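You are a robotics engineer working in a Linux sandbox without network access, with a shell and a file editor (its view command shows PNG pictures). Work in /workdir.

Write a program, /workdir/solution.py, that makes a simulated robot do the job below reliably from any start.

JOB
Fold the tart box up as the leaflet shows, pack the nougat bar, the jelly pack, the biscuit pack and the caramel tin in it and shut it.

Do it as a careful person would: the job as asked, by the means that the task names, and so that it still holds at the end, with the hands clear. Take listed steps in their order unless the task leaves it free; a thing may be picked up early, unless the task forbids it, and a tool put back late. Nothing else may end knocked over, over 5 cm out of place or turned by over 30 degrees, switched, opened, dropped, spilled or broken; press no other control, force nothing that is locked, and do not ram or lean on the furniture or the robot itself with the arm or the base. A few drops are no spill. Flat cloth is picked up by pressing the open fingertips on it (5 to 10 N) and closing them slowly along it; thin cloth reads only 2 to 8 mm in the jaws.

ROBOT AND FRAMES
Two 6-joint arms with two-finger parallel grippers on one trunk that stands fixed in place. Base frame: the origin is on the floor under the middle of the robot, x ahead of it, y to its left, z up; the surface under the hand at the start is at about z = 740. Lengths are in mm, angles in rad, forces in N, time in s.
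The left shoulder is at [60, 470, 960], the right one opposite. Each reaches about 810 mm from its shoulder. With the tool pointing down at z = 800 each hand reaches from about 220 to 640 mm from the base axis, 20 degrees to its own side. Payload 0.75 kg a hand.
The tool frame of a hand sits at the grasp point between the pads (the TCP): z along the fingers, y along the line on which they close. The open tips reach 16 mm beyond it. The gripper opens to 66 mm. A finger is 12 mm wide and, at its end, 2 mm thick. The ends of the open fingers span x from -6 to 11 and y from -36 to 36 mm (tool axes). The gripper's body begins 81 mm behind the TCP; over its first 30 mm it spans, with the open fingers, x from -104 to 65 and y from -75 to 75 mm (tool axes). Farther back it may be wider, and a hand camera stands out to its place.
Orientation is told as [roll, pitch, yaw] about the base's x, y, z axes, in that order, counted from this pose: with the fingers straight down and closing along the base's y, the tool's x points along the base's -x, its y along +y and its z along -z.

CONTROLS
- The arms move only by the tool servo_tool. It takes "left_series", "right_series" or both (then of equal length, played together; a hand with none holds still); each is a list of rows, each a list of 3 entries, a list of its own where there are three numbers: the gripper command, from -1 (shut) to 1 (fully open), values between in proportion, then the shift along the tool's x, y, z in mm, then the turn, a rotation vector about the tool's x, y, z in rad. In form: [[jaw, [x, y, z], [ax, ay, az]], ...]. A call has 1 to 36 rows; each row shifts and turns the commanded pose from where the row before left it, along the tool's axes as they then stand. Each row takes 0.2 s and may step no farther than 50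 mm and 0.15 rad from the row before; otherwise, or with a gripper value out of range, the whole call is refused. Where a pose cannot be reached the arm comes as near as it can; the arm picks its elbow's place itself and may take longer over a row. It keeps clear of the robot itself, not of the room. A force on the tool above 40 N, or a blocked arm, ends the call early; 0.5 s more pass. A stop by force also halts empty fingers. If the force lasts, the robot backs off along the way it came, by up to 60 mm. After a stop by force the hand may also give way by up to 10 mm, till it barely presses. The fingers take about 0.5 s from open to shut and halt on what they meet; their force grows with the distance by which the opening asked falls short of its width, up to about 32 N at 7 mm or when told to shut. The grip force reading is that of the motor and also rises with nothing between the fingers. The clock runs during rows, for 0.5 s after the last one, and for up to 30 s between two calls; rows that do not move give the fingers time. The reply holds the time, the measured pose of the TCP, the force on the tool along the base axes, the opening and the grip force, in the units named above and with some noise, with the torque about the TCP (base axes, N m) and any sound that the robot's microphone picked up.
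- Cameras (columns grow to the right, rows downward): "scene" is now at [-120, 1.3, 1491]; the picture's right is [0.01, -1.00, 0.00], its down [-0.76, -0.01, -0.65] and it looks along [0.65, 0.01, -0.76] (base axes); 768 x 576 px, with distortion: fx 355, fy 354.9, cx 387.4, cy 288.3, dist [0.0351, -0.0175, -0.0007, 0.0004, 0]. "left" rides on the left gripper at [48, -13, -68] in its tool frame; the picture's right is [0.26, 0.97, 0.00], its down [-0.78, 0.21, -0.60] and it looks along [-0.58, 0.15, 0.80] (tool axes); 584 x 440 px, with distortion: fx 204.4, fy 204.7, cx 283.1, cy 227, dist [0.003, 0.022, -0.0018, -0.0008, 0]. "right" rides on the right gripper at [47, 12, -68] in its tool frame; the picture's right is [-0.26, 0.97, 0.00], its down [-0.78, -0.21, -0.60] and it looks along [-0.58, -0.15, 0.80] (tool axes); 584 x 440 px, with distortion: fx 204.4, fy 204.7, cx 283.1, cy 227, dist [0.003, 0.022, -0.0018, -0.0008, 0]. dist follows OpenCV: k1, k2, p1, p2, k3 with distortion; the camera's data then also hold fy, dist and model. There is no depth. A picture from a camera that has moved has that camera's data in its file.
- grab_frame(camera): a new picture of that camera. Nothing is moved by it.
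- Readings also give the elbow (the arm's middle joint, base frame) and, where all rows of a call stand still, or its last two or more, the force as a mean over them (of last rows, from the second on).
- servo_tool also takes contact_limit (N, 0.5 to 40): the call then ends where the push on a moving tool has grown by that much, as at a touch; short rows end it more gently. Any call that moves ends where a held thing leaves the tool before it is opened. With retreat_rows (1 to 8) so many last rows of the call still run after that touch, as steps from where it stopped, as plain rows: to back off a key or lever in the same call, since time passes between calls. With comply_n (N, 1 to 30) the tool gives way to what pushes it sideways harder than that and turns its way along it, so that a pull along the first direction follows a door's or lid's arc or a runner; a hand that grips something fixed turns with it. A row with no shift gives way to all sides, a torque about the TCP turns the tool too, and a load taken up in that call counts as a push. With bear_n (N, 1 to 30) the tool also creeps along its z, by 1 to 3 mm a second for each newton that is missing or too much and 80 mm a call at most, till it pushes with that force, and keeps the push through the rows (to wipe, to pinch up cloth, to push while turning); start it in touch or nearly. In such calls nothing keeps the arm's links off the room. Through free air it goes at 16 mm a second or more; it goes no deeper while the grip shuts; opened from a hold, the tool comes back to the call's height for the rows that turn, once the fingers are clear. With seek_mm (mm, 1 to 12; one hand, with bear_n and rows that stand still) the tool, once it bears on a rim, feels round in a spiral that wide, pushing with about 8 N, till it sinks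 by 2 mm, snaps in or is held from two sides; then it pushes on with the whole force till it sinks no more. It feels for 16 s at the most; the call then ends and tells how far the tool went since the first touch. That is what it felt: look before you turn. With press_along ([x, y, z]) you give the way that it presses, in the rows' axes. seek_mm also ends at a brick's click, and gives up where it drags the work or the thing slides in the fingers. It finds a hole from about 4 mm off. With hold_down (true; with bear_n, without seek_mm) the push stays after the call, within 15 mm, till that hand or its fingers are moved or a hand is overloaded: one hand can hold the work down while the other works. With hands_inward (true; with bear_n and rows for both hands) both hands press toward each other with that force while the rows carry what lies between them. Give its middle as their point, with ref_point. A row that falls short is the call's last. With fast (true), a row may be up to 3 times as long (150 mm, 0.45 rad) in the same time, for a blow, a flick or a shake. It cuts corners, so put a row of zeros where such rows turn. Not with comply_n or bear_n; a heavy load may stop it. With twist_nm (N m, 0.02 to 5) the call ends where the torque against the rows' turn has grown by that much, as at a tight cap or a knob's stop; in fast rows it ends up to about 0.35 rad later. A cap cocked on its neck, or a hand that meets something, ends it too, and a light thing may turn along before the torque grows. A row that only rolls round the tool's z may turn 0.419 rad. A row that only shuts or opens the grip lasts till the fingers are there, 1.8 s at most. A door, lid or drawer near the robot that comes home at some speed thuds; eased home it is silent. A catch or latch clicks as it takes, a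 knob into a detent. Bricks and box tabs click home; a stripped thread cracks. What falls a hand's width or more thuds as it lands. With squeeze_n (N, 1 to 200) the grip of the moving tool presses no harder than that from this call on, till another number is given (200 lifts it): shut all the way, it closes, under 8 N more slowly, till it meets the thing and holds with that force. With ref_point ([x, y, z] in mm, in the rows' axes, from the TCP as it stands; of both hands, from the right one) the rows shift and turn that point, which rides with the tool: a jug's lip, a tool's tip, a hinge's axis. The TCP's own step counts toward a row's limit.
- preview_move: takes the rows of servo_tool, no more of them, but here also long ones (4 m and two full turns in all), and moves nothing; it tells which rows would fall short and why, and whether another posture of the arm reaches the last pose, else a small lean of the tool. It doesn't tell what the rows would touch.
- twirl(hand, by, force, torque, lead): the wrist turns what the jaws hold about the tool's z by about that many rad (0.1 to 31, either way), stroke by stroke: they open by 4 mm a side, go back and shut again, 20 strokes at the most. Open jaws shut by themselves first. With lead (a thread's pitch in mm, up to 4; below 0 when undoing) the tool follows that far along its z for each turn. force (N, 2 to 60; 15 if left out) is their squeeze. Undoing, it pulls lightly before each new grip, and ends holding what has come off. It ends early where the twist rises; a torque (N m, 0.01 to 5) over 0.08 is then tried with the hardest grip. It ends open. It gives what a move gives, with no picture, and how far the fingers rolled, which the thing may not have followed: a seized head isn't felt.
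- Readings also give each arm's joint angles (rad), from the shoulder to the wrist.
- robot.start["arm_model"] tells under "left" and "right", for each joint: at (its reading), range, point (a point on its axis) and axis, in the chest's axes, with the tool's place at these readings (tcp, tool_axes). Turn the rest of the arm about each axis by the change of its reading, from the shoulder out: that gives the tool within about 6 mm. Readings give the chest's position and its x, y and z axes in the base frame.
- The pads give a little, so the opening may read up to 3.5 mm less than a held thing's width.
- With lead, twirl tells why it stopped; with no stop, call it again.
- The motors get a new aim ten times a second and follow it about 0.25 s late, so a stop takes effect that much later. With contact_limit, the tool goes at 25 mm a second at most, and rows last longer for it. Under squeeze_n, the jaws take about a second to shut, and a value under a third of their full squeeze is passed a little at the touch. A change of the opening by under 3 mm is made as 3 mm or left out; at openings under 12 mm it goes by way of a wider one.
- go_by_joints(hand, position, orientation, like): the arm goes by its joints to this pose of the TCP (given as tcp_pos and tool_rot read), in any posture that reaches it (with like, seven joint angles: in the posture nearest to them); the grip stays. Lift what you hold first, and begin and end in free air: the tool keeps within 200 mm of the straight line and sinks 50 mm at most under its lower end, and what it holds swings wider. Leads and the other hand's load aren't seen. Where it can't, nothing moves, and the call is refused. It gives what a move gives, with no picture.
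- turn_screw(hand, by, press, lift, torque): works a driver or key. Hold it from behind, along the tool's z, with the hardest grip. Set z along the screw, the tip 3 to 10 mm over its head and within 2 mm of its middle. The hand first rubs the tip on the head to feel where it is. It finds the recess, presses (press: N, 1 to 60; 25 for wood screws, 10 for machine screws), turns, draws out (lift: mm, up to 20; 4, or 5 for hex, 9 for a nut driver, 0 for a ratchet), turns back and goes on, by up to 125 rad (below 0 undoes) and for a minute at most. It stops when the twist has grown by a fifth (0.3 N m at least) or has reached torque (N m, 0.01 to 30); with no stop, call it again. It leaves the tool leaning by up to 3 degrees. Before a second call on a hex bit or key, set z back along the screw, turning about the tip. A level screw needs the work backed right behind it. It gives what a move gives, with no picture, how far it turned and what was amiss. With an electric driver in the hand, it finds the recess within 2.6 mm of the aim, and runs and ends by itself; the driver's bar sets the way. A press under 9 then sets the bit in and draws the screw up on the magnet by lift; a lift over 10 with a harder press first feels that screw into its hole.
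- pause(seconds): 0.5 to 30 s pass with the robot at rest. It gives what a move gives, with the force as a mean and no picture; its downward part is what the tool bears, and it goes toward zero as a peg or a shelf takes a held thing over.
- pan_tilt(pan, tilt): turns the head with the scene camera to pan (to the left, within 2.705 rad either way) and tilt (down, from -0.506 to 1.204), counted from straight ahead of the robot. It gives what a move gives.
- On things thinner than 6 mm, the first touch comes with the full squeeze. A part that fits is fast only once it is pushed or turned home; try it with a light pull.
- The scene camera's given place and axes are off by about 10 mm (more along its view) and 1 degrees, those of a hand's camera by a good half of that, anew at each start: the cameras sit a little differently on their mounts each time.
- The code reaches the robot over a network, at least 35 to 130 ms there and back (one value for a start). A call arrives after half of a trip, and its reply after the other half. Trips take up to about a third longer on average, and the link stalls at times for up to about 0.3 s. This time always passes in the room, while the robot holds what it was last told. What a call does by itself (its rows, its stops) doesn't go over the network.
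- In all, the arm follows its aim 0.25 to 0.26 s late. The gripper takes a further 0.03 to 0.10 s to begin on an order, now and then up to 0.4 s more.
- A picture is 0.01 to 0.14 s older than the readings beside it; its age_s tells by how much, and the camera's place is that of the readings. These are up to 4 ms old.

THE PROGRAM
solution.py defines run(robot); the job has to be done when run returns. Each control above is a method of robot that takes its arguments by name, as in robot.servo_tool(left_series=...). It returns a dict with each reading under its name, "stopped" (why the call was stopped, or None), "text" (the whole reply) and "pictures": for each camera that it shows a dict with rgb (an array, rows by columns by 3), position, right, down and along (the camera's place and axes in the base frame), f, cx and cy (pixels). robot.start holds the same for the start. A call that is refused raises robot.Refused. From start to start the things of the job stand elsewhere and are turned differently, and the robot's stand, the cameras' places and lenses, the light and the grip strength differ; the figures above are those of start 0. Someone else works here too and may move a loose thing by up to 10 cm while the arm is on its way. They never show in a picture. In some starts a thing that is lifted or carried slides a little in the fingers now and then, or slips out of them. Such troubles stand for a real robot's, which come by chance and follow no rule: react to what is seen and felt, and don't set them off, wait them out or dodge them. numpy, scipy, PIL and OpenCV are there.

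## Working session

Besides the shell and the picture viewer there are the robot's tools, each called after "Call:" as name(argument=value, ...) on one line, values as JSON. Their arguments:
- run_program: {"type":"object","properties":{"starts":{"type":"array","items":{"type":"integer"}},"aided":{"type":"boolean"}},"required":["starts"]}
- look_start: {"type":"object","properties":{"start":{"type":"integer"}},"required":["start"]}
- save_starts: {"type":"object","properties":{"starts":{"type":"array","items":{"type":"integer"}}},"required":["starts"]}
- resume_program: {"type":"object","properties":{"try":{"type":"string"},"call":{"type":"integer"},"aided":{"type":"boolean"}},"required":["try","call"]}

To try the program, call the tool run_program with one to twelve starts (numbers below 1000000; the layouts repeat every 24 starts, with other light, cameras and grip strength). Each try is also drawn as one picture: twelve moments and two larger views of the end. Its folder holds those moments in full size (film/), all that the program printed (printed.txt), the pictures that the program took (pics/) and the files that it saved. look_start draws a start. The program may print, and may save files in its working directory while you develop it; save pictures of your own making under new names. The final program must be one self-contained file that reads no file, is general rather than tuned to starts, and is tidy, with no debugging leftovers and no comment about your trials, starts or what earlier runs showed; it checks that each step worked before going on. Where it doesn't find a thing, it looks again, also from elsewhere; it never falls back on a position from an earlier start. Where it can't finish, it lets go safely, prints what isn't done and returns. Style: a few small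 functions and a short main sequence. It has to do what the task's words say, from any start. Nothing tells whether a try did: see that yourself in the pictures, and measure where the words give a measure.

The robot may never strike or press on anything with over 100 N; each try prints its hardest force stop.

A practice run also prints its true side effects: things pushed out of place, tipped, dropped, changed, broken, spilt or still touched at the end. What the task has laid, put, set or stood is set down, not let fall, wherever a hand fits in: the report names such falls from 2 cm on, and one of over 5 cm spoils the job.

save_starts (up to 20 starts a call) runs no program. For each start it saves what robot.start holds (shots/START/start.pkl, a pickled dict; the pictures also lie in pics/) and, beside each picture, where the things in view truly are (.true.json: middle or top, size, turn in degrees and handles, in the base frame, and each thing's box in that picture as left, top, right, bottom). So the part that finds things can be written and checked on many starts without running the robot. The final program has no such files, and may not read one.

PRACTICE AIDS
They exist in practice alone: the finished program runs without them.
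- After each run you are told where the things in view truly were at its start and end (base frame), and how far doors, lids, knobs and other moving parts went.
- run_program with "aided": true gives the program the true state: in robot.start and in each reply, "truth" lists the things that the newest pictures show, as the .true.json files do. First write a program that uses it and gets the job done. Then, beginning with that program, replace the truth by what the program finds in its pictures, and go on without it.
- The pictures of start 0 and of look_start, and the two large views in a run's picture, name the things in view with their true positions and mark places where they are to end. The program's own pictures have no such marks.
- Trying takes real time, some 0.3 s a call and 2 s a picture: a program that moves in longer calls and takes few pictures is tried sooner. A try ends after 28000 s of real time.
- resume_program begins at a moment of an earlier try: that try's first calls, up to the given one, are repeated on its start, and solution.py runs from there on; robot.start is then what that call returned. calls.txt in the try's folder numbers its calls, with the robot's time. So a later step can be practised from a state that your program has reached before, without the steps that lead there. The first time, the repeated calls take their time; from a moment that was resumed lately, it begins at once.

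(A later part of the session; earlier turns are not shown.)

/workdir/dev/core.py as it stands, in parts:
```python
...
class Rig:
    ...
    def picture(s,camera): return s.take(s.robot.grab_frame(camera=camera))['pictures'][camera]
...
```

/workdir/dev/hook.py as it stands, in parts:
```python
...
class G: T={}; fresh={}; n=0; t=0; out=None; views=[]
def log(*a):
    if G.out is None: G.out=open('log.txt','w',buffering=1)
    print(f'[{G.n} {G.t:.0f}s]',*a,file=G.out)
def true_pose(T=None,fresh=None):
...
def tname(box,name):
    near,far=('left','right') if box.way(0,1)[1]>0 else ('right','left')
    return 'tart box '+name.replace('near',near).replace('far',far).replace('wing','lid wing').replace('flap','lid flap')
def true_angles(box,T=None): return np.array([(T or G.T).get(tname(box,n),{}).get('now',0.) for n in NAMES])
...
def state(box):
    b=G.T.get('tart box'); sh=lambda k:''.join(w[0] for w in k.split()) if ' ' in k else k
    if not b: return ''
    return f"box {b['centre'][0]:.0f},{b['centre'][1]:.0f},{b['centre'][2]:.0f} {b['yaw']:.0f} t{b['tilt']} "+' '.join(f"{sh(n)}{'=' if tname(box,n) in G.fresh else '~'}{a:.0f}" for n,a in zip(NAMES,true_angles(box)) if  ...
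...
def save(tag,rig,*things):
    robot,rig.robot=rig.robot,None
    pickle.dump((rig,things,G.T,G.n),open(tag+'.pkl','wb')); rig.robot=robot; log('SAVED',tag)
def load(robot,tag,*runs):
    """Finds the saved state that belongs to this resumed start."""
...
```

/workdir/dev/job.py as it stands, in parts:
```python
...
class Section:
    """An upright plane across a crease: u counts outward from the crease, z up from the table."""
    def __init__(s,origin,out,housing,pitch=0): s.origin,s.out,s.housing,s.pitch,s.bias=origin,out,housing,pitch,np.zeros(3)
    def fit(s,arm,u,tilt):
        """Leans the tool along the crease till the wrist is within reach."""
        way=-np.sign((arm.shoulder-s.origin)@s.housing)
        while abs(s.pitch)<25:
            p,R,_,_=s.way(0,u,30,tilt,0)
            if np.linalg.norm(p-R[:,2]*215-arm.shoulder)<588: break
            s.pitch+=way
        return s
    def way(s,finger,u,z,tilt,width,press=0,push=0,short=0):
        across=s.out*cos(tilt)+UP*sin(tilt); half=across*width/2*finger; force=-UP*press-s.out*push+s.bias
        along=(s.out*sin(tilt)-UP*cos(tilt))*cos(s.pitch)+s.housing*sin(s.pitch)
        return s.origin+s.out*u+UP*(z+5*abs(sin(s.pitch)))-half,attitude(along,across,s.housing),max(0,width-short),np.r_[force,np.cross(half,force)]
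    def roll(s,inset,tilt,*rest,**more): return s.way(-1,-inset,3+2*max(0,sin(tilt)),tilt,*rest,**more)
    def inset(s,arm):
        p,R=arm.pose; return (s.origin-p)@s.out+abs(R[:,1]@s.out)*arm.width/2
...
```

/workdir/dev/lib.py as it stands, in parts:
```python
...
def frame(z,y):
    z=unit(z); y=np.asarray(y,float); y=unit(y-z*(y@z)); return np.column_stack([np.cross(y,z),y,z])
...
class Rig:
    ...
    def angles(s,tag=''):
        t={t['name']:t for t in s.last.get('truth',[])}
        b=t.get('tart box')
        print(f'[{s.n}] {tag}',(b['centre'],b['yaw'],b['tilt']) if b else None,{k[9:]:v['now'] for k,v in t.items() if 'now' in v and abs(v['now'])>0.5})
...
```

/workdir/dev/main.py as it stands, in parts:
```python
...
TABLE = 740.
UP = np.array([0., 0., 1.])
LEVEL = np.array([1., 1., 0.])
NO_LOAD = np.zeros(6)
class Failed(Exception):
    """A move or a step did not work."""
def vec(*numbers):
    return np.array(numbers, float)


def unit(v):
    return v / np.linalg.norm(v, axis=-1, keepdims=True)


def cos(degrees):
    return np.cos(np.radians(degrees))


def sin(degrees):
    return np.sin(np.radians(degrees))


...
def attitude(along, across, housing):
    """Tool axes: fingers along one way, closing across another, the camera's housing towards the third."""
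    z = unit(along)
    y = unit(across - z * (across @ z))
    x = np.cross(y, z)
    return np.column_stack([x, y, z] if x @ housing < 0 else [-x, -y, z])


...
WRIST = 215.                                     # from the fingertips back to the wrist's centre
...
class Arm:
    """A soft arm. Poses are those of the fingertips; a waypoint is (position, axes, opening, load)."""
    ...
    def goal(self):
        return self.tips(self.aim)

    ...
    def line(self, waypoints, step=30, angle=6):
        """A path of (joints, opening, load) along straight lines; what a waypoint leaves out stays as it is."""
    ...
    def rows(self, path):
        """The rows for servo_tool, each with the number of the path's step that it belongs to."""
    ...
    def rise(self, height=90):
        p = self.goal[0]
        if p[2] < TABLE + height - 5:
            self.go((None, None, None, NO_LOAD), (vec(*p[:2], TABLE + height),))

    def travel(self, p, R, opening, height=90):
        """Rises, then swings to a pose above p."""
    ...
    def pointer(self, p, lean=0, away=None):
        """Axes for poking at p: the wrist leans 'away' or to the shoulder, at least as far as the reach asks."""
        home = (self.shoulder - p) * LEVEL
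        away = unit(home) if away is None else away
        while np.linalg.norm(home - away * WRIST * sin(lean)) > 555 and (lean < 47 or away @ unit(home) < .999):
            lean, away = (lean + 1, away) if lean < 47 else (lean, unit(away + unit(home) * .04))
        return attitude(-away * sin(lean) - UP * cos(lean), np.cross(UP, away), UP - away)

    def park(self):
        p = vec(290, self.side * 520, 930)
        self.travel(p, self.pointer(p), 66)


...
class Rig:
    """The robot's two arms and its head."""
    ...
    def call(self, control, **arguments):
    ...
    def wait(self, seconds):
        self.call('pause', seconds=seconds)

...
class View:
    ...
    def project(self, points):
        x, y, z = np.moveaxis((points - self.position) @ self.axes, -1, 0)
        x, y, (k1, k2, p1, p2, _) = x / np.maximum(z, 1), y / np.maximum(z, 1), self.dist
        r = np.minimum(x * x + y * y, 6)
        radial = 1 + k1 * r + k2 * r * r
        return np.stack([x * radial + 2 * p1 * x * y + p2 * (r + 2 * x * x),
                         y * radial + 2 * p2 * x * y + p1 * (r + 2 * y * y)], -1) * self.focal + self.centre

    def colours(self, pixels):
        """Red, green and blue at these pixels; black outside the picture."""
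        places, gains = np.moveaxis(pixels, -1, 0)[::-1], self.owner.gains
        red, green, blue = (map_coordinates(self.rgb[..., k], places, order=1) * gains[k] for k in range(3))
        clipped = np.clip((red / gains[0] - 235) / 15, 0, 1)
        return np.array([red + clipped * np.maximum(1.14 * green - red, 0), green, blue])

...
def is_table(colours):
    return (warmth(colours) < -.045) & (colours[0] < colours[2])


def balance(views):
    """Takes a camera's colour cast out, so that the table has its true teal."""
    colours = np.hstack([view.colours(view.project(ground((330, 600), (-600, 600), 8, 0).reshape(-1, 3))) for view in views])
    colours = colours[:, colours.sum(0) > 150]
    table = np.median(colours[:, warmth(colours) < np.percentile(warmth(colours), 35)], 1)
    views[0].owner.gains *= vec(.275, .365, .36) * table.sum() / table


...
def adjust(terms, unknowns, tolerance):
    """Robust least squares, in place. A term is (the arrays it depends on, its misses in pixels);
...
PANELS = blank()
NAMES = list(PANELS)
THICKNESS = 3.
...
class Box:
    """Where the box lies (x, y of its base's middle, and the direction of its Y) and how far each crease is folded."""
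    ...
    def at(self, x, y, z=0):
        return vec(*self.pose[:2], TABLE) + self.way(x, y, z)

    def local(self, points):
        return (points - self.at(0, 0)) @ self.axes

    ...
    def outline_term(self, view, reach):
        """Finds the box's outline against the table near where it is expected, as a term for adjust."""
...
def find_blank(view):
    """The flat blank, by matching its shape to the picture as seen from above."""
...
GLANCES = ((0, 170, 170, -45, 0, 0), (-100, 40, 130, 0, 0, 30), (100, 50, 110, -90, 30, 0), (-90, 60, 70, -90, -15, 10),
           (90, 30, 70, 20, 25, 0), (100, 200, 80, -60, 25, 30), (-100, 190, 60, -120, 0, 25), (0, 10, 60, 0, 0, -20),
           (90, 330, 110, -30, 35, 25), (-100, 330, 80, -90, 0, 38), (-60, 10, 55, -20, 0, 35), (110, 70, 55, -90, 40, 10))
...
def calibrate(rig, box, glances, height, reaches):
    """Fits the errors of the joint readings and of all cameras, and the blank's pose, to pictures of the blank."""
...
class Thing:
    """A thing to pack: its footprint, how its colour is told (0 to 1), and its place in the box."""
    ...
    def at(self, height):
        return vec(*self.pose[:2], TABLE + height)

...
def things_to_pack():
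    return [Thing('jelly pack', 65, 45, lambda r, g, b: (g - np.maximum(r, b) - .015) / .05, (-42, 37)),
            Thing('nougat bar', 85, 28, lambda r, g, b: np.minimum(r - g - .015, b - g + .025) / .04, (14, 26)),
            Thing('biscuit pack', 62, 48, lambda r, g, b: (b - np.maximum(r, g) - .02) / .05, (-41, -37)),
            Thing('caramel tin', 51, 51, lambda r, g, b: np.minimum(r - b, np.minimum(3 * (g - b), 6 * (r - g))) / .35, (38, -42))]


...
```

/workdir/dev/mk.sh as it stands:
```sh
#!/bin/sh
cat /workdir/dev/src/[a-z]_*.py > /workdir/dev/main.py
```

```bash
cd /workdir/dev; cat > src/g_moves.py <<'E'
# ---------------------------------------------------------------- moves on the box

def persist(rig, what, done, step, tries=3):
    """Repeats a step until it shows as done; after a stop the hand frees itself for the next try."""
    for _ in range(tries):
        if done():
            return
        try:
            step()
        except Failed as trouble:
            print(f'Trying again to {what}: {trouble}')
            for arm in rig.arms:
                if arm.unsure:
                    arm.go((None, None, None, NO_LOAD), (None, None, min(66, arm.width + 12)), squeeze_n=200)
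                    arm.rise()
    if not done():
        raise Failed(f'could not {what}')


def look(box, arm, *panels):
    """Measures where the box lies now and how far these panels are folded."""
    views = [arm.rig.view(arm.rig.head), arm.rig.view(arm)]


def hold(box, arm, y, lean, force):
    """Pins the box to the table with the shut fingertips, leaning to the arm's own end."""
    p = box.at(0, y, THICKNESS + 2)
    R = arm.pointer(p, lean, box.way(0, 1) * np.sign(box.way(0, 1)[1]) * arm.side)
    arm.travel(p, R, 4)
    arm.go((p + UP * 9,), (p + UP * 3,), (p,), (None, None, None, -UP * force), step=22)


class Section:
    """An upright plane across a crease: u counts outward from the crease, z up from the table."""

    def __init__(self, box, arm, crease, out):
        self.origin, self.out = box.at(*crease), box.way(*out)
        along = np.cross(UP, self.out)
        self.housing = along * np.sign(along @ (self.origin - arm.shoulder))
        self.pitch, self.bias = 0, np.zeros(3)

    def within_reach(self, arm):
        """Leans the tool along the crease as far as the arm's reach asks."""
        while self.pitch < 25:
            p, R, _, _ = self.way(0, 22, 30, -3, 0)
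            if np.linalg.norm(p - R[:, 2] * WRIST - arm.shoulder) < 588:
                break
            self.pitch += 1
        return self

    def way(self, finger, u, z, tilt, width, press=0, push=0, short=0):
        """The waypoint that has the inner finger (-1), the outer one (1) or their middle (0) at (u, z), pointing
        outward by tilt; it presses down and pushes inward, and the jaws are told to shut by 'short' more."""
        across = self.out * cos(tilt) + UP * sin(tilt)
        along = (self.out * sin(tilt) - UP * cos(tilt)) * cos(self.pitch) + self.housing * sin(self.pitch)
        to_finger, force = across * width / 2 * finger, self.bias - UP * press - self.out * push
        return (self.origin + self.out * u + UP * (z + 5 * sin(self.pitch)) - to_finger,
                attitude(along, across, self.housing), max(0, width - short), np.r_[force, np.cross(to_finger, force)])

    def roll(self, inset, tilt, *rest, **more):
        """The waypoint that has the inner finger standing on the card, this far inside the crease."""
        return self.way(-1, -inset, THICKNESS + 2 * max(0, sin(tilt)), tilt, *rest, **more)

    def inset(self, arm):
        p, R = arm.pose
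        return (self.origin - p) @ self.out + abs(R[:, 1] @ self.out) * arm.width / 2


def rim(length, angle):
    """Where a raised panel's lower rim lies, from the crease on the card's face."""
    return vec(length * cos(angle) + 1.5 * sin(angle), length * sin(angle) - 1.5 * cos(angle) - 1.5)


def span(length, inset, tilt, bite):
    """The jaws' width as they tilt about the inner finger with the panel's rim on the outer one."""
    places = rim(length, np.arange(0, 170, .2)).T + vec(inset, 0)
    lifted = places @ vec(-sin(tilt), cos(tilt)) >= bite
    return places[lifted.argmax()] @ vec(cos(tilt), sin(tilt)) if lifted.any() else 20


# The stages of a stroke: tilt, squeeze, inward push and downward press.
FLAT_STROKE = ((1, 10, 5, 22), (9, 15, 10, 22), (20, 14, 10, 22), (36, 9, 6, 15))
FLAT_FAR_STROKE = ((1, 10, 4, 24), (9, 17, 6, 26), (20, 17, 6, 26), (36, 12, 4, 18))
RAISED_STROKE = ((20, 9, 4, 14), (45, 6, 4, 12))


def stroke(arm, section, length, angle):
    """Levers a panel up: the inner finger stands inside the crease, and the outer one lifts the rim."""
    radial = unit((section.origin - arm.shoulder) * LEVEL)
    far, flat = radial @ section.out, angle < 8
    stages = RAISED_STROKE if not flat else FLAT_FAR_STROKE if far > .2 else FLAT_STROKE
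    inset, tilt, press = min(62 - rim(length, angle)[0], 22), -3, stages[0][3]
    p, R, _, _ = section.roll(inset, tilt, 66)
    arm.travel(p, R, 66, 70)
    arm.go((p + UP * 9,), (p + UP * 3,), (p,), section.roll(inset, tilt, 66, press - 4), step=22)
    width, bite = vec((cos(tilt), sin(tilt)), (-sin(tilt), cos(tilt))) @ (rim(length, angle) + (inset, 0))
    arm.go(section.roll(inset, tilt, width - 1, press, short=8), (), squeeze_n=8)
    section.bias = (radial * 15 - UP * 10) * np.clip(3 * far, 0, 1) * (1 if flat else .7)
    for next_tilt, squeeze, push, press in stages:
        slack, standing = arm.width - span(length, inset, tilt, bite), section.inset(arm)
        arm.go(*[section.roll(standing, t, span(length, inset, t, bite) + slack, press, push, 9)
                 for t in np.linspace(tilt, next_tilt, 4)[1:]], angle=3, step=5, squeeze_n=squeeze)
        tilt = next_tilt
        if flat and arm.grip < 1:
            break
    section.bias = np.zeros(3)
    if angle > 27:
        standing, widths = section.inset(arm), np.linspace(arm.width, 2, int(arm.width / 4) + 2)[1:]
        arm.go(*[section.roll(min(standing, max(3, (w - 2) / cos(tilt))), tilt, w, 8, short=4) for w in widths], (),
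               squeeze_n=25)
    standing, width = section.inset(arm), arm.width
    parts = np.linspace(0, 1, int(max((66 - width) / 4.5, tilt / 5)) + 2)
    arm.go(*[section.roll(standing + 3 * k, tilt * (1 - k), width + (66 - width) * k, 5) for k in parts],
           (section.roll(standing + 3, 0, 66)[0] + UP * 70, None, None, NO_LOAD), squeeze_n=200)


def crease_of(box, arm, panel):
    """The section across a panel's crease, and how far the panel reaches out from it."""
    _, crease, out, corners = PANELS[panel]
    return Section(box, arm, crease, out).within_reach(arm), max(np.subtract(corners, crease) @ out)


def lever_up(box, arm, panel, angle):
    """Strokes a flat panel up until it stays at this angle or more."""
    def step():
        try:
            stroke(arm, *crease_of(box, arm, panel), box[panel])
        finally:
            look(box, arm, panel)
    persist(arm.rig, f'raise the {panel}', lambda: box[panel] >= angle, step, 8)


def press_over(box, arm, panel, angle, force):
    """Bends a raised panel far inward for a while, so that it springs back no farther than upright."""
    section, length = crease_of(box, arm, panel)

    def spot(a):
        return section.origin + section.out * ((length - 9) * cos(a) + 5 * sin(a)) + UP * (2 + (length - 9) * sin(a) - 4.5 * cos(a))

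    start = min(55, box[panel] - 18)
    arm.travel(spot(start), arm.pointer(spot(start), 20, -section.housing), 0)
    arm.go((spot(start),))
    arm.go(*[(spot(a),) for a in np.linspace(start, angle - 10, 9)],
           (spot(angle), None, None, (UP * cos(angle) - section.out * sin(angle)) * force), step=10)
    arm.rig.wait(10)
    arm.go((None, None, None, NO_LOAD), *[(spot(a),) for a in np.linspace(angle - 10, 60, 6)], step=15)
    arm.rise()
    look(box, arm, panel)


def swing_ear(box, arm, x, y):
    """Sweeps an ear of a raised side far inward and holds it there for a while; x and y tell the corner."""
    def spot(a):
        return box.at(x * (88 - 47 * sin(a) + 4 * cos(a)), y * (88.2 + 47 * cos(a) + 4 * sin(a)), 13)

    arm.travel(spot(-70), arm.pointer(spot(-60), 40, box.way(0, y)), 0)
    arm.go((spot(-70),), (spot(-50),), (spot(-30),))
    arm.go(*[(spot(a),) for a in np.linspace(-15, 140, 12)], step=12)
    arm.rig.wait(8)
    arm.go(*[(spot(a),) for a in (120, 100, 80, 60)], (spot(50) + UP * 80,))


def nudge_side(box, arm, x):
    """Pushes a side upright from outside."""
    p = box.at(x * 112, -50, 38)
    arm.travel(p, arm.pointer(p, 25, box.way(0, -1)), 0)
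    arm.go((p,), (box.at(x * 91, -50, 38),), (), (p,), step=10)
    arm.rise()


def roll_front(box, arm):
    """Sweeps the front wall up from under the inner wall, rolls that over the ears and pinches the two together."""
    way = Section(box, arm, (0, -91.6), (0, -1)).way
    p, R, _, _ = way(1, 120, 2, -36, 0)
    arm.travel(p, R, 0)
    arm.go((p + UP * 10,), (p,), way(1, 102, 2, -36, 0), step=15)
    arm.go(*[way(-1, 98 * cos(a) + 2, 3 + 98 * sin(a), a * .08 - 36, 0) for a in range(8, 73, 8)], step=10)
    arm.go(*[way(-1, 30, 95, -30, width) for width in np.linspace(0, 58, 6)[1:]])
    over = (10, 102, -30, 58), (-8, 102, -30, 58), (-24, 95, -30, 58), (-37, 83, -30, 58), (-46, 68, -28, 62), (-50, 54, -22, 64)
    arm.go(*[way(-1, *stage, 2) for stage in over], step=6, angle=4)
    down = (-48, 41, -12, 60), (-42, 29, -5, 51), (-34, 20, 0, 41), (-26, 14, 0, 32), (-18, 11, 0, 23)
    arm.go(*[way(-1, *stage, 6, -4) for stage in down], step=5, angle=4)
    for u, width in ((-14, 17), (-10, 10), (-10, 10), (-10, 10)):
        arm.go(way(-1, u, 10, 0, width, -2, -8, short=17), (), ())
        if width == 10 and arm.width < 9.5:
            break
    arm.go(way(0, -3, 12, 0, 30), (), (), way(0, -3, 90, 0, 30))


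def press_tabs(box, arm, force):
    """Presses on the rolled wall, so that its tabs click into the base."""
    way = Section(box, arm, (0, -91.6), (0, -1)).way
    arm.travel(*way(0, -5, 75, 0, 0)[:3], 75)
    arm.go(way(0, -5, 60, 0, 0), way(0, -5, 55, 0, 0), *[step for part in (.3, .65, 1)
                                                         for step in (way(0, -5, 54, 0, 0, force * part), (), ())])
    arm.rise()


def hold_front_wall(box, arm):
    p, R, _, _ = Section(box, arm, (0, -88.5), (0, -1)).way(0, 0, 54, -33, 0)
    arm.travel(p, R, 0, 100)
    arm.go((p + UP * 9,), (p + UP * 3,), (p,), (None, None, None, -UP * 25), step=22)


def lift_lid(box, arm):
    """Lifts the lid by its flap until the back wall's crease gives, so that a finger fits under it."""
    way, flap = Section(box, arm, (0, 91.6), (0, 1)).way, box['flap'] + 3

    def grip(a, width, give=0, up=24):
        slope = a + flap - give
        return way(0, 223.2 * cos(a) + up * cos(slope), 1.5 + 223.2 * sin(a) + up * sin(slope), slope - 90, width)

    arm.travel(*grip(0, 30, up=70)[:3])
    arm.go(grip(0, 30, up=70), grip(0, 30), grip(0, 0), (), ())
    arm.go(*[grip(a, 0, a / 2) for a in np.linspace(0, 50, 8)[1:]], step=12)
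    arm.rig.wait(4)
    arm.go(*[grip(a, 0, a / 2 * (a - 13) / 37) for a in np.linspace(50, 13, 5)[1:]], step=12)
    arm.go(grip(13, 50), (), (), grip(13, 50, up=80))


def lower_lid(box, arm):
    """Sweeps the back wall up and the lid over until it is ajar, then keeps both there with the open jaws."""
    way = Section(box, arm, (0, 91.6), (0, 1)).way

    def on_lid(a, r, width=0, tilt=-38):
        off = 1.5 if width else 3.5
        return way(-1, off * cos(a) - r * sin(a), 52.4 + r * cos(a) + off * sin(a), tilt, width, 300 / r * sin(a), 300 / r * cos(a))

    arm.travel(*way(-1, 250, 14, -38, 0)[:3], 110)
    arm.go(way(-1, 250, 14, -38, 0), way(-1, 205, 14, -38, 0))
    arm.go(*[way(-1, 205 * cos(a) + 3 * sin(a), 1.5 + 205 * sin(a), -38, 0) for a in range(10, 91, 10)])
    arm.go(on_lid(6, 150), on_lid(14, 145), *[on_lid(a, 150 - a * .7) for a in range(22, 63, 8)], step=15)
    arm.go(on_lid(61, 90, 0, -22), on_lid(61, 75, 66, -20), on_lid(61, 48, 66, -20), on_lid(62, 48, 66), step=8)
    arm.go(on_lid(62, 48, 60), ())


def tuck_flap(box, arm):
    """Takes the lid's front corner in the open jaws, folds the flap in behind the front wall and pushes the lid down."""
    way = Section(box, arm, (0, 93), (0, -1)).way

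    def jaws(ajar, back, tilt, width, press=0):
        r = 173.2 - back
        return way(-1, r * cos(ajar) - 1.5 * sin(ajar), 52.3 + r * sin(ajar) + 1.5 * cos(ajar), ajar + tilt, width, press)

    p = arm.goal[0]
    arm.go((None, None, None, NO_LOAD), (p + box.way(0, -15, 10),), (p + box.way(0, -45, 30),), (p + box.way(0, -45, 135),))
    arm.go(jaws(45, 10, -55, 66), jaws(39, 15, -50, 66), jaws(33, 20, -45, 66), jaws(26, 20, -40, 66), step=12)
    arm.go(jaws(25, 28, -40, 52), jaws(24, 35, -37, 36.5), (), step=5)
    arm.go(*[jaws(ajar, 35, -37, 36.5) for ajar in (18, 13, 10.5)], step=6)
    arm.go(jaws(10, 35, -25, 48), jaws(10, 35, -18, 66), step=6)
    arm.go(jaws(4, 35, -15, 66, 3), jaws(1, 35, -15, 66, 4), jaws(.5, 35, -15, 66, 6), step=6)
    arm.rig.wait(8)
    arm.go(jaws(1, 35, -15, 66), (arm.goal[0] + box.way(0, -10, 60),), step=10)


E
cat > src/h_pack.py <<'E'
# ---------------------------------------------------------------- making room, and packing

def work_place(box):
    """Where both arms reach every crease: square to the robot, a little towards the front wall's side."""
    lid_side = np.sign(box.way(0, 1)[1])
    return Box((420, -50 * lid_side, box.pose[2] + (90 * lid_side - box.pose[2] + 180) % 360 - 180))


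def drag_blank(box, front, back, place):
    """Slides the blank towards its place under both hands."""
    spots = {front: -110, back: 130}

    def ways(arm, poses, z):
        return [(p, arm.pointer(p, 25)) for p in (Box(pose).at(0, spots[arm], z) for pose in poses)]

    for arm in spots:
        arm.travel(*ways(arm, [box.pose], 0)[0], 40, 70)
    rig, poses = front.rig, np.linspace(box.pose, place.pose, 8)[1:]
    rig.play({arm: arm.line(ways(arm, [box.pose], 15) + ways(arm, [box.pose], 5) + [(None, None, None, -UP * 8)], 12) for arm in spots})
    rig.play({arm: arm.line([way for pose in poses for way in ways(arm, [pose], 5)], 40) for arm in spots})
    rig.play({arm: arm.line([(None, None, None, NO_LOAD)] + ways(arm, [place.pose], 90)) for arm in spots})


def track_blank(rig, box):
    """Finds the flat blank anew with the hands out of the way."""
    for arm in rig.arms:
        arm.park()
    view = rig.view(rig.head)
    found = find_blank(view)
    if not found:
        raise Failed('the blank is out of sight')
    box.pose[:] = found.pose
    for reach in (5, 3, 2):
        adjust([box.outline_term(view, reach)], [(box.pose, box.pose.copy(), vec(10, 10, 3))], .7)


def in_the_way(p, boxes):
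    """Whether a thing at p would hinder the work on a box that lies at any of these places."""
    return any(abs(x) < 200 and -290 < y < 425 for x, y, _ in (box.local(p) for box in boxes))


def handy(arm, p):
    return 300 < p[0] < 525 and 260 < np.linalg.norm((p - arm.shoulder) * LEVEL) < 570


def nearer_arm(rig, p):
    return min(rig.arms, key=lambda arm: np.linalg.norm(p - arm.shoulder))


def free_spot(view, arm, thing, others, boxes):
    """The nearest clear piece of table that is handy and out of the way, by a path that passes the other things."""
    def cost(spot):
        path = np.linspace(thing.at(0), spot, 20)
        near = [np.linalg.norm(path - other.at(0), axis=1) for other in others]
        bare = is_table(view.colours(view.project(spot + vec(*[(45 * cos(a), 45 * sin(a), 0) for a in range(0, 360, 30)]))))
        return (np.linalg.norm(spot - thing.at(0)) + 100 * (1 - bare.mean()) * (np.linalg.norm(spot - thing.at(0)) > 90)
                + sum(10 * max(0, 80 - gaps.min()) + 10 * max(0, 110 - gaps[-1]) for gaps in near)
                + 100 * sum(abs(x) < 165 and -230 < y < 385 for x, y, _ in boxes[0].local(path)) + 1000 * in_the_way(spot, boxes))
    return min((vec(x, arm.side * y, TABLE) for x in range(370, 491, 30) for y in range(380, 521, 35)), key=cost)


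def slide(arm, thing, spot):
    """Slides a thing over the table under two fingertips."""
    def way(p, z):
        lean = np.clip((np.linalg.norm((p - arm.shoulder) * LEVEL) - 400) / 8, 0, 35)
        return p + UP * (z + 5 * sin(lean)), arm.pointer(p, lean)

    start = thing.at(0)
    arm.travel(*way(start, 18), 16, 70)
    arm.go(way(start, 28), way(start, 21), way(start, 18), (None, None, None, -UP * 4), step=20)
    arm.go(*[way(p, 18) for p in np.linspace(start, spot, 6)[1:]], step=20)
    arm.go((None, None, None, NO_LOAD), way(spot, 90))


def locate(rig, thing):
    """Looks for a thing from the head, and else from each hand over its side of the table. Returns the picture."""
    view = rig.view(rig.head)
    if thing.find(view):
        return view
    for x, y in ((400, 60), (400, 300), (500, 450)):
        for arm in rig.arms:
            p = vec(x, arm.side * y, TABLE + 190)
            arm.travel(p, arm.pointer(p), 66)
            view = rig.view(arm)
            arm.park()
            if thing.find(view, p[:2], (170, 170)):
                return view
    raise Failed(f'the {thing.name} was not found')


def make_room(rig, things, boxes):
    """Brings every thing within easy reach and out of the blank's way."""
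    def misplaced():
        return [thing for thing in things
                if in_the_way(thing.at(0), boxes) or not handy(nearer_arm(rig, thing.at(0)), thing.at(0))]

    def step():
        thing = misplaced()[0]
        arm = nearer_arm(rig, thing.at(0))
        try:
            slide(arm, thing, free_spot(rig.view(rig.head), arm, thing, [t for t in things if t is not thing], boxes))
        finally:
            arm.park()
            for thing in things:
                locate(rig, thing)

    for thing in things:
        locate(rig, thing)
    persist(rig, 'make room', lambda: not misplaced(), step, 12)


def above(arm, thing, height):
    """The waypoint over a thing from which the jaws close across its width."""
    p, radial = thing.at(height), unit((thing.at(0) - arm.shoulder) * LEVEL)
    along = radial if thing.length == thing.width else vec(cos(thing.pose[2]), sin(thing.pose[2]), 0)
    return p, arm.pointer(p, 0, -along * np.sign(along @ radial))


def pick(arm, thing):
    """Takes a thing gently by its sides, after a close look that shows it still where it was."""
    for _ in range(4):
        expected = thing.at(0)
        arm.travel(*above(arm, thing, 95), 66)
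        if not thing.find(arm.rig.view(arm), expected[:2], (110, 110)):
            raise Failed(f'the {thing.name} is gone')
        if np.linalg.norm(thing.at(0) - expected) < 20:
            break
    if not handy(arm, thing.at(0) + vec(*np.clip(400 - thing.pose[:1], -25, 25), 0, 0)):
        raise Failed(f'the {thing.name} is out of easy reach')
    arm.go(above(arm, thing, 50), above(arm, thing, 25), above(arm, thing, 6), step=15)
    arm.go((None, None, 0), (), (), (), squeeze_n=5)
    check_grip(arm, thing)


def check_grip(arm, thing):
    if not -7 < arm.width - thing.width < 5:
        raise Failed(f'the {thing.name} is not in the fingers')


def set_in_box(box, arm, thing):
    """Carries a thing over the walls, sets it down in its slot and lets go."""
    p = box.at(thing.slot[0], 2 + thing.slot[1] * np.sign(box.way(0, 1)[1]), THICKNESS + 5)
    away = box.way(0, 1) * np.sign(box.way(0, 1)[1]) * arm.side
    lean = next(a for a in range(40) if a == 39 or np.linalg.norm((p - arm.shoulder) * LEVEL + away * WRIST * sin(a)) < 585)
    R = attitude(-away * sin(lean) - UP * cos(lean), np.cross(UP, away), -away)
    arm.travel(p, R, 0, 82)
    check_grip(arm, thing)
    arm.go((p + UP * 20,), (p,), step=12)
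    check_grip(arm, thing)
    arm.go((None, None, arm.width + 9), (), (), (p + UP * 90,), step=15, squeeze_n=200)
    return p


def pack(rig, box, thing, others):
    def packed():
        x, y, _ = np.transpose(box.local(np.array([Box(thing.pose).at(*corner) for corner in thing.corners])))
        return abs(x).max() < 71 and abs(y - 2).max() < 73

    def step():
        arm = nearer_arm(rig, thing.at(0))
        try:
            pick(arm, thing)
            p = set_in_box(box, arm, thing)
            arm.go((None, None, 66))
            if not thing.find(rig.view(arm), p[:2], (15, 15)):
                thing.pose = vec(*p[:2], box.pose[2])
        except Failed:
            arm.go((None, None, 66), (), squeeze_n=200)
            arm.park()
            locate(rig, thing)
            raise

    persist(rig, f'pack the {thing.name}', packed, step, 5)


E
cat > src/z_main.py <<'E'
# ---------------------------------------------------------------- the job

class Job:
    """The steps in the leaflet's order. 'front' is the arm on the front wall's side, 'back' the one on the lid's."""

    def __init__(self, robot):
        self.rig, self.things = Rig(robot), things_to_pack()
        self.box = self.front = self.back = None

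    def find_the_blank(self):
        rig = self.rig
        for arm in rig.arms:
            arm.park()
        for pan, tilt in ((0, .95), (.2, .85), (-.2, 1.05)):
            rig.call('pan_tilt', pan=pan, tilt=tilt)
            view = rig.view(rig.head)
            balance([view])
            self.box = find_blank(view)
            if self.box:
                self.front, self.back = sorted(rig.arms, key=lambda arm: arm.side * self.box.way(0, 1)[1])
                return calibrate(rig, self.box, GLANCES[:8], 110, (80, 50, 30, 15, 6, 3))
        raise Failed('the blank was not found')

    def lay_out_the_work(self):
        rig, box, place = self.rig, self.box, work_place(self.box)

        def drag():
            try:
                drag_blank(box, self.front, self.back, work_place(box))
            finally:
                track_blank(rig, box)

        make_room(rig, self.things, [Box(pose) for pose in np.linspace(box.pose, place.pose, 4)])
        persist(rig, 'lay the blank square', lambda: (abs(box.pose - work_place(box).pose) < (7, 10, 3)).all(), drag, 6)
        calibrate(rig, box, GLANCES, 50, (15, 6, 3, 3))

    def fold_the_sides_up(self):
        box, arm = self.box, self.front
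        hold(box, self.back, 175, 35, 25)
        look(box, arm)
        for side in ('near side', 'far side'):
            lever_up(box, arm, side, 62)
            persist(self.rig, f'crease the {side}', lambda: box[side] > 86, lambda: press_over(box, arm, side, 152, 20))

    def fold_the_ears_in(self):
        box = self.box

        def fold(arm, end, y):
            for where, x in (('far', 1), ('near', -1)):
                ear = f'{where} {end} ear'

                def step():
                    swing_ear(box, arm, x, y)
                    look(box, arm, ear, where + ' side')
                persist(self.rig, f'fold the {ear} in', lambda: box[ear] > 76, step)

        fold(self.front, 'front', -1)
        hold(box, self.front, -20, 35, 15)
        look(box, self.back)
        fold(self.back, 'back', 1)

    def roll_the_front_wall(self):
        rig, box, arm = self.rig, self.box, self.front
        arm.rise()
        hold(box, self.back, 35, 38, 22)
        look(box, arm, 'near side', 'far side')

        def start():
            stroke(arm, Section(box, arm, (0, -142.5), (0, -1)), 57.2, 0)
            look(box, arm, 'inner wall')

        persist(rig, 'lift the inner wall', lambda: box['inner wall'] > 7, start, 4)
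        for x in (1, -1):
            nudge_side(box, arm, x)
        look(box, arm, 'near side', 'far side')
        roll_front(box, arm)
        look(box, arm, 'front wall', 'wall top', 'inner wall')
        press_tabs(box, arm, 24)
        look(box, arm, 'front wall', 'wall top', 'inner wall')

    def fold_the_wings_and_the_flap_up(self):
        box, arm = self.box, self.back
        arm.park()
        hold(box, self.front, 55, 35, 25)
        look(box, arm)
        for wing in ('near wing', 'far wing'):
            lever_up(box, arm, wing, 55)
            persist(self.rig, f'crease the {wing}', lambda: box[wing] > 87, lambda: press_over(box, arm, wing, 158, 11))
        lever_up(box, arm, 'flap', 62)

    def pack_the_things(self):
        for arm in self.rig.arms:
            arm.park()
        look(self.box, self.front)
        for thing in self.things:
            locate(self.rig, thing)
        for thing in self.things:
            pack(self.rig, self.box, thing, [other for other in self.things if other is not thing])
            for arm in self.rig.arms:
                arm.park()

    def shut_the_lid(self):
        box, front, back = self.box, self.front, self.back
        look(box, back, 'flap')
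        hold_front_wall(box, front)
        look(box, back)
        lift_lid(box, back)
        look(box, back, 'back wall', 'lid', 'flap')
        lower_lid(box, back)
        look(box, back, 'back wall', 'lid', 'flap')
        tuck_flap(box, front)
        back.go((back.goal[0] + box.way(0, 10, 5), None, 66, NO_LOAD), (back.goal[0] + box.way(0, 50, 70),))
        for arm in self.rig.arms:
            arm.park()
        self.rig.wait(10)
        look(box, back, 'back wall', 'lid', 'flap')


STEPS = (Job.find_the_blank, Job.lay_out_the_work, Job.fold_the_sides_up, Job.fold_the_ears_in, Job.roll_the_front_wall,
         Job.fold_the_wings_and_the_flap_up, Job.pack_the_things, Job.shut_the_lid)
E
./mk.sh; cat >> hook.py <<'E'
def pack_view(v):
    return dict(jpg=cv2.imencode('.png',np.clip(v.rgb+.5,0,255).astype(np.uint8))[1],name=v.owner.name,position=v.position,axes=v.axes,focal=v.focal,centre=v.centre,dist=v.dist,gains=v.owner.gains.copy())
def to_mine(p):
    """A true pose in the program's own frame."""
    t0,m0=G.T['_gauge']; d=m0[2]-t0[2]; return vec(*(m0[:2]+np.array([[cos(d),-sin(d)],[sin(d),cos(d)]])@(p[:2]-t0[:2])),p[2]+d)
def wrap(name,before=None,after=None):
    f=getattr(main,name)
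    def g(*a,**k):
        if before: before(*a,**k)
        r=f(*a,**k)
        if after: after(r,*a,**k)
        return r
    setattr(main,name,g)
def _cal(m,rig,box,views,scene,reaches):
    if 'tart box' in G.T:
        t=true_pose(); t[2]=box.pose[2]-off(box)[2]; G.T['_gauge']=t,box.pose.copy()
    log('fit',len(m),'%.2f'%np.median(abs(m)),[len(v) for v in views.values()],'off',off(box) if 'tart box' in G.T else '',*[np.r_[np.degrees(a.errors[:6]),a.errors[6:9]] for a in rig.arms])
wrap('fit_errors',after=_cal)
wrap('track_blank',after=lambda r,rig,box:log('blank',box.pose))
wrap('slide',before=lambda arm,t,spot:log('slide',t.name,t.pose,spot[:2]))
wrap('check_grip',before=lambda arm,t:log('grip',t.name,arm.width,arm.grip))
_find=Thing.find
def find(s,view,*a):
    ok=_find(s,view,*a); t=G.T.get(s.name)
    if view.owner.name!='scene' or not ok: log('find',s.name,view.owner.name,'%.2f'%s.score,s.pose if ok else None,'true',(to_mine(vec(*t['centre'][:2],t['yaw'])),t['centre'][2],t.get('tilt')) if t else '')
    return ok
Thing.find=find
def truth_look(box,arm,*panels):
    rig=arm.rig; fresh={}; views=[]
    for o in (rig.head,*rig.arms): views.append(rig.view(o)); fresh.update(G.fresh)
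    G.fresh=fresh; before=box.pose.copy(),box.angles.copy()
    p=to_mine(true_pose()); p[2]=box.pose[2]+(p[2]-box.pose[2]+180)%360-180
    if G.T['tart box']['tilt']<2: box.pose[:]=p
    box.angles[:]=true_angles(box)
    pickle.dump(dict(views=[pack_view(v) for v in views],arm=arm.name,panels=panels,before=before,pose=box.pose.copy(),angles=box.angles.copy(),fresh=[tname(box,n) in fresh for n in NAMES]),open(f'look{G.n:03d}.pkl','wb'))
    log(state(box))
_stroke=main.stroke
def stroke(arm,S,length,angle):
    G.trace=[]
    try: _stroke(arm,S,length,angle)
    finally: log(f'stroke {angle:.0f} p{S.pitch}',' '.join(G.trace[2:-1])); G.trace=None
main.stroke=stroke; G.trace=None
_go=Arm.go
def go(s,*a,**k):
    _go(s,*a,**k)
    if G.trace is not None: G.trace.append(f'w{s.width:.0f}/g{s.grip:.0f}')
Arm.go=go
def _print(*a): log('PRINT',*a)
main.print=_print
def steps(job,first=0,last=99):
    try:
        for k,step in list(enumerate(main.STEPS))[first:last+1]:
            log('==',step.__name__); step(job); save(f'after{k}',job.rig,job)
    except Exception as e:
        log('FAILED',repr(e),[f'{f.name}:{f.lineno}' for f in traceback.extract_tb(e.__traceback__)][1:]); print('FAILED',k,repr(e))
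E
cat > dry.py <<'E'
"""Kinematic dry run of the folding moves for both mirror cases."""
from main import *
import main,pickle,sys
np.set_printoptions(precision=2,suppress=True,linewidth=200)
class R: start=pickle.load(open('/workdir/shots/0/start.pkl','rb')); Refused=KeyError
low={}
def play(s,paths,**o):
    for a,p in paths.items():
        Q=np.array([a.aim]+[q for q,_,_ in p]); a.rows(p); a.joints=a.aim.copy(); a.width=max(a.opening,0); a.grip=5
        f=sys._getframe(1)
        while f.f_code.co_name in('go','travel','rise','park'): f=f.f_back
        k=f.f_code.co_name; d=max(np.linalg.norm(p-R[:,2]*215-a.shoulder) for p,R in map(a.tips,Q)); v=low.setdefault(k,[9,0,0,0]); v[:]=min(v[0],Q[:,4].min()),max(v[1],d),max(v[2],abs(np.diff(Q,axis=0)).max()),max(v[3],abs(Q[:,5]).max())
Rig.play=play; Rig.wait=lambda s,t:0; main.look=lambda *a:0
for pose in ((420,50,-90),(420,-50,90),(428,40,-86),(428,60,-94),(412,60,-86),(412,40,-94)):
    rig=Rig(R); box=Box(pose); F,H=sorted(rig.arms,key=lambda a:a.side*box.way(0,1)[1]); F.park(); H.park(); low={}
    try:
        hold(box,H,175,35,25)
        for arm,names in ((F,('near side','far side')),(H,('near wing','far wing','flap'))):
            for n in names:
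                for a in (0,16,31): stroke(arm,*crease_of(box,arm,n),a)
                box[n]=75; n=='flap' or press_over(box,arm,n,155,15)
        for x in (1,-1): swing_ear(box,F,x,-1); swing_ear(box,H,x,1); nudge_side(box,F,x)
        hold(box,H,35,38,22); hold(box,F,55,35,25); roll_front(box,F); press_tabs(box,F,24); hold_front_wall(box,F); lift_lid(box,H); lower_lid(box,H); tuck_flap(box,F)
    except Failed as e: print('FAILED',e)
    print(pose,*[f'{k}:{v[0]:.2f}/{v[1]:.0f}/{v[2]:.2f}' for k,v in low.items() if v[0]<.3 or v[1]>590 or v[2]>.3])
E
python3 dry.py
```

```text
(420, 50, -90) stroke:0.43/597/0.28
(420, -50, 90) stroke:0.43/597/0.28
(428, 40, -86) stroke:0.37/595/0.32
(428, 60, -94) stroke:0.22/596/0.56
(412, 60, -86) stroke:0.41/591/0.28
(412, 40, -94) stroke:0.28/596/0.44
```

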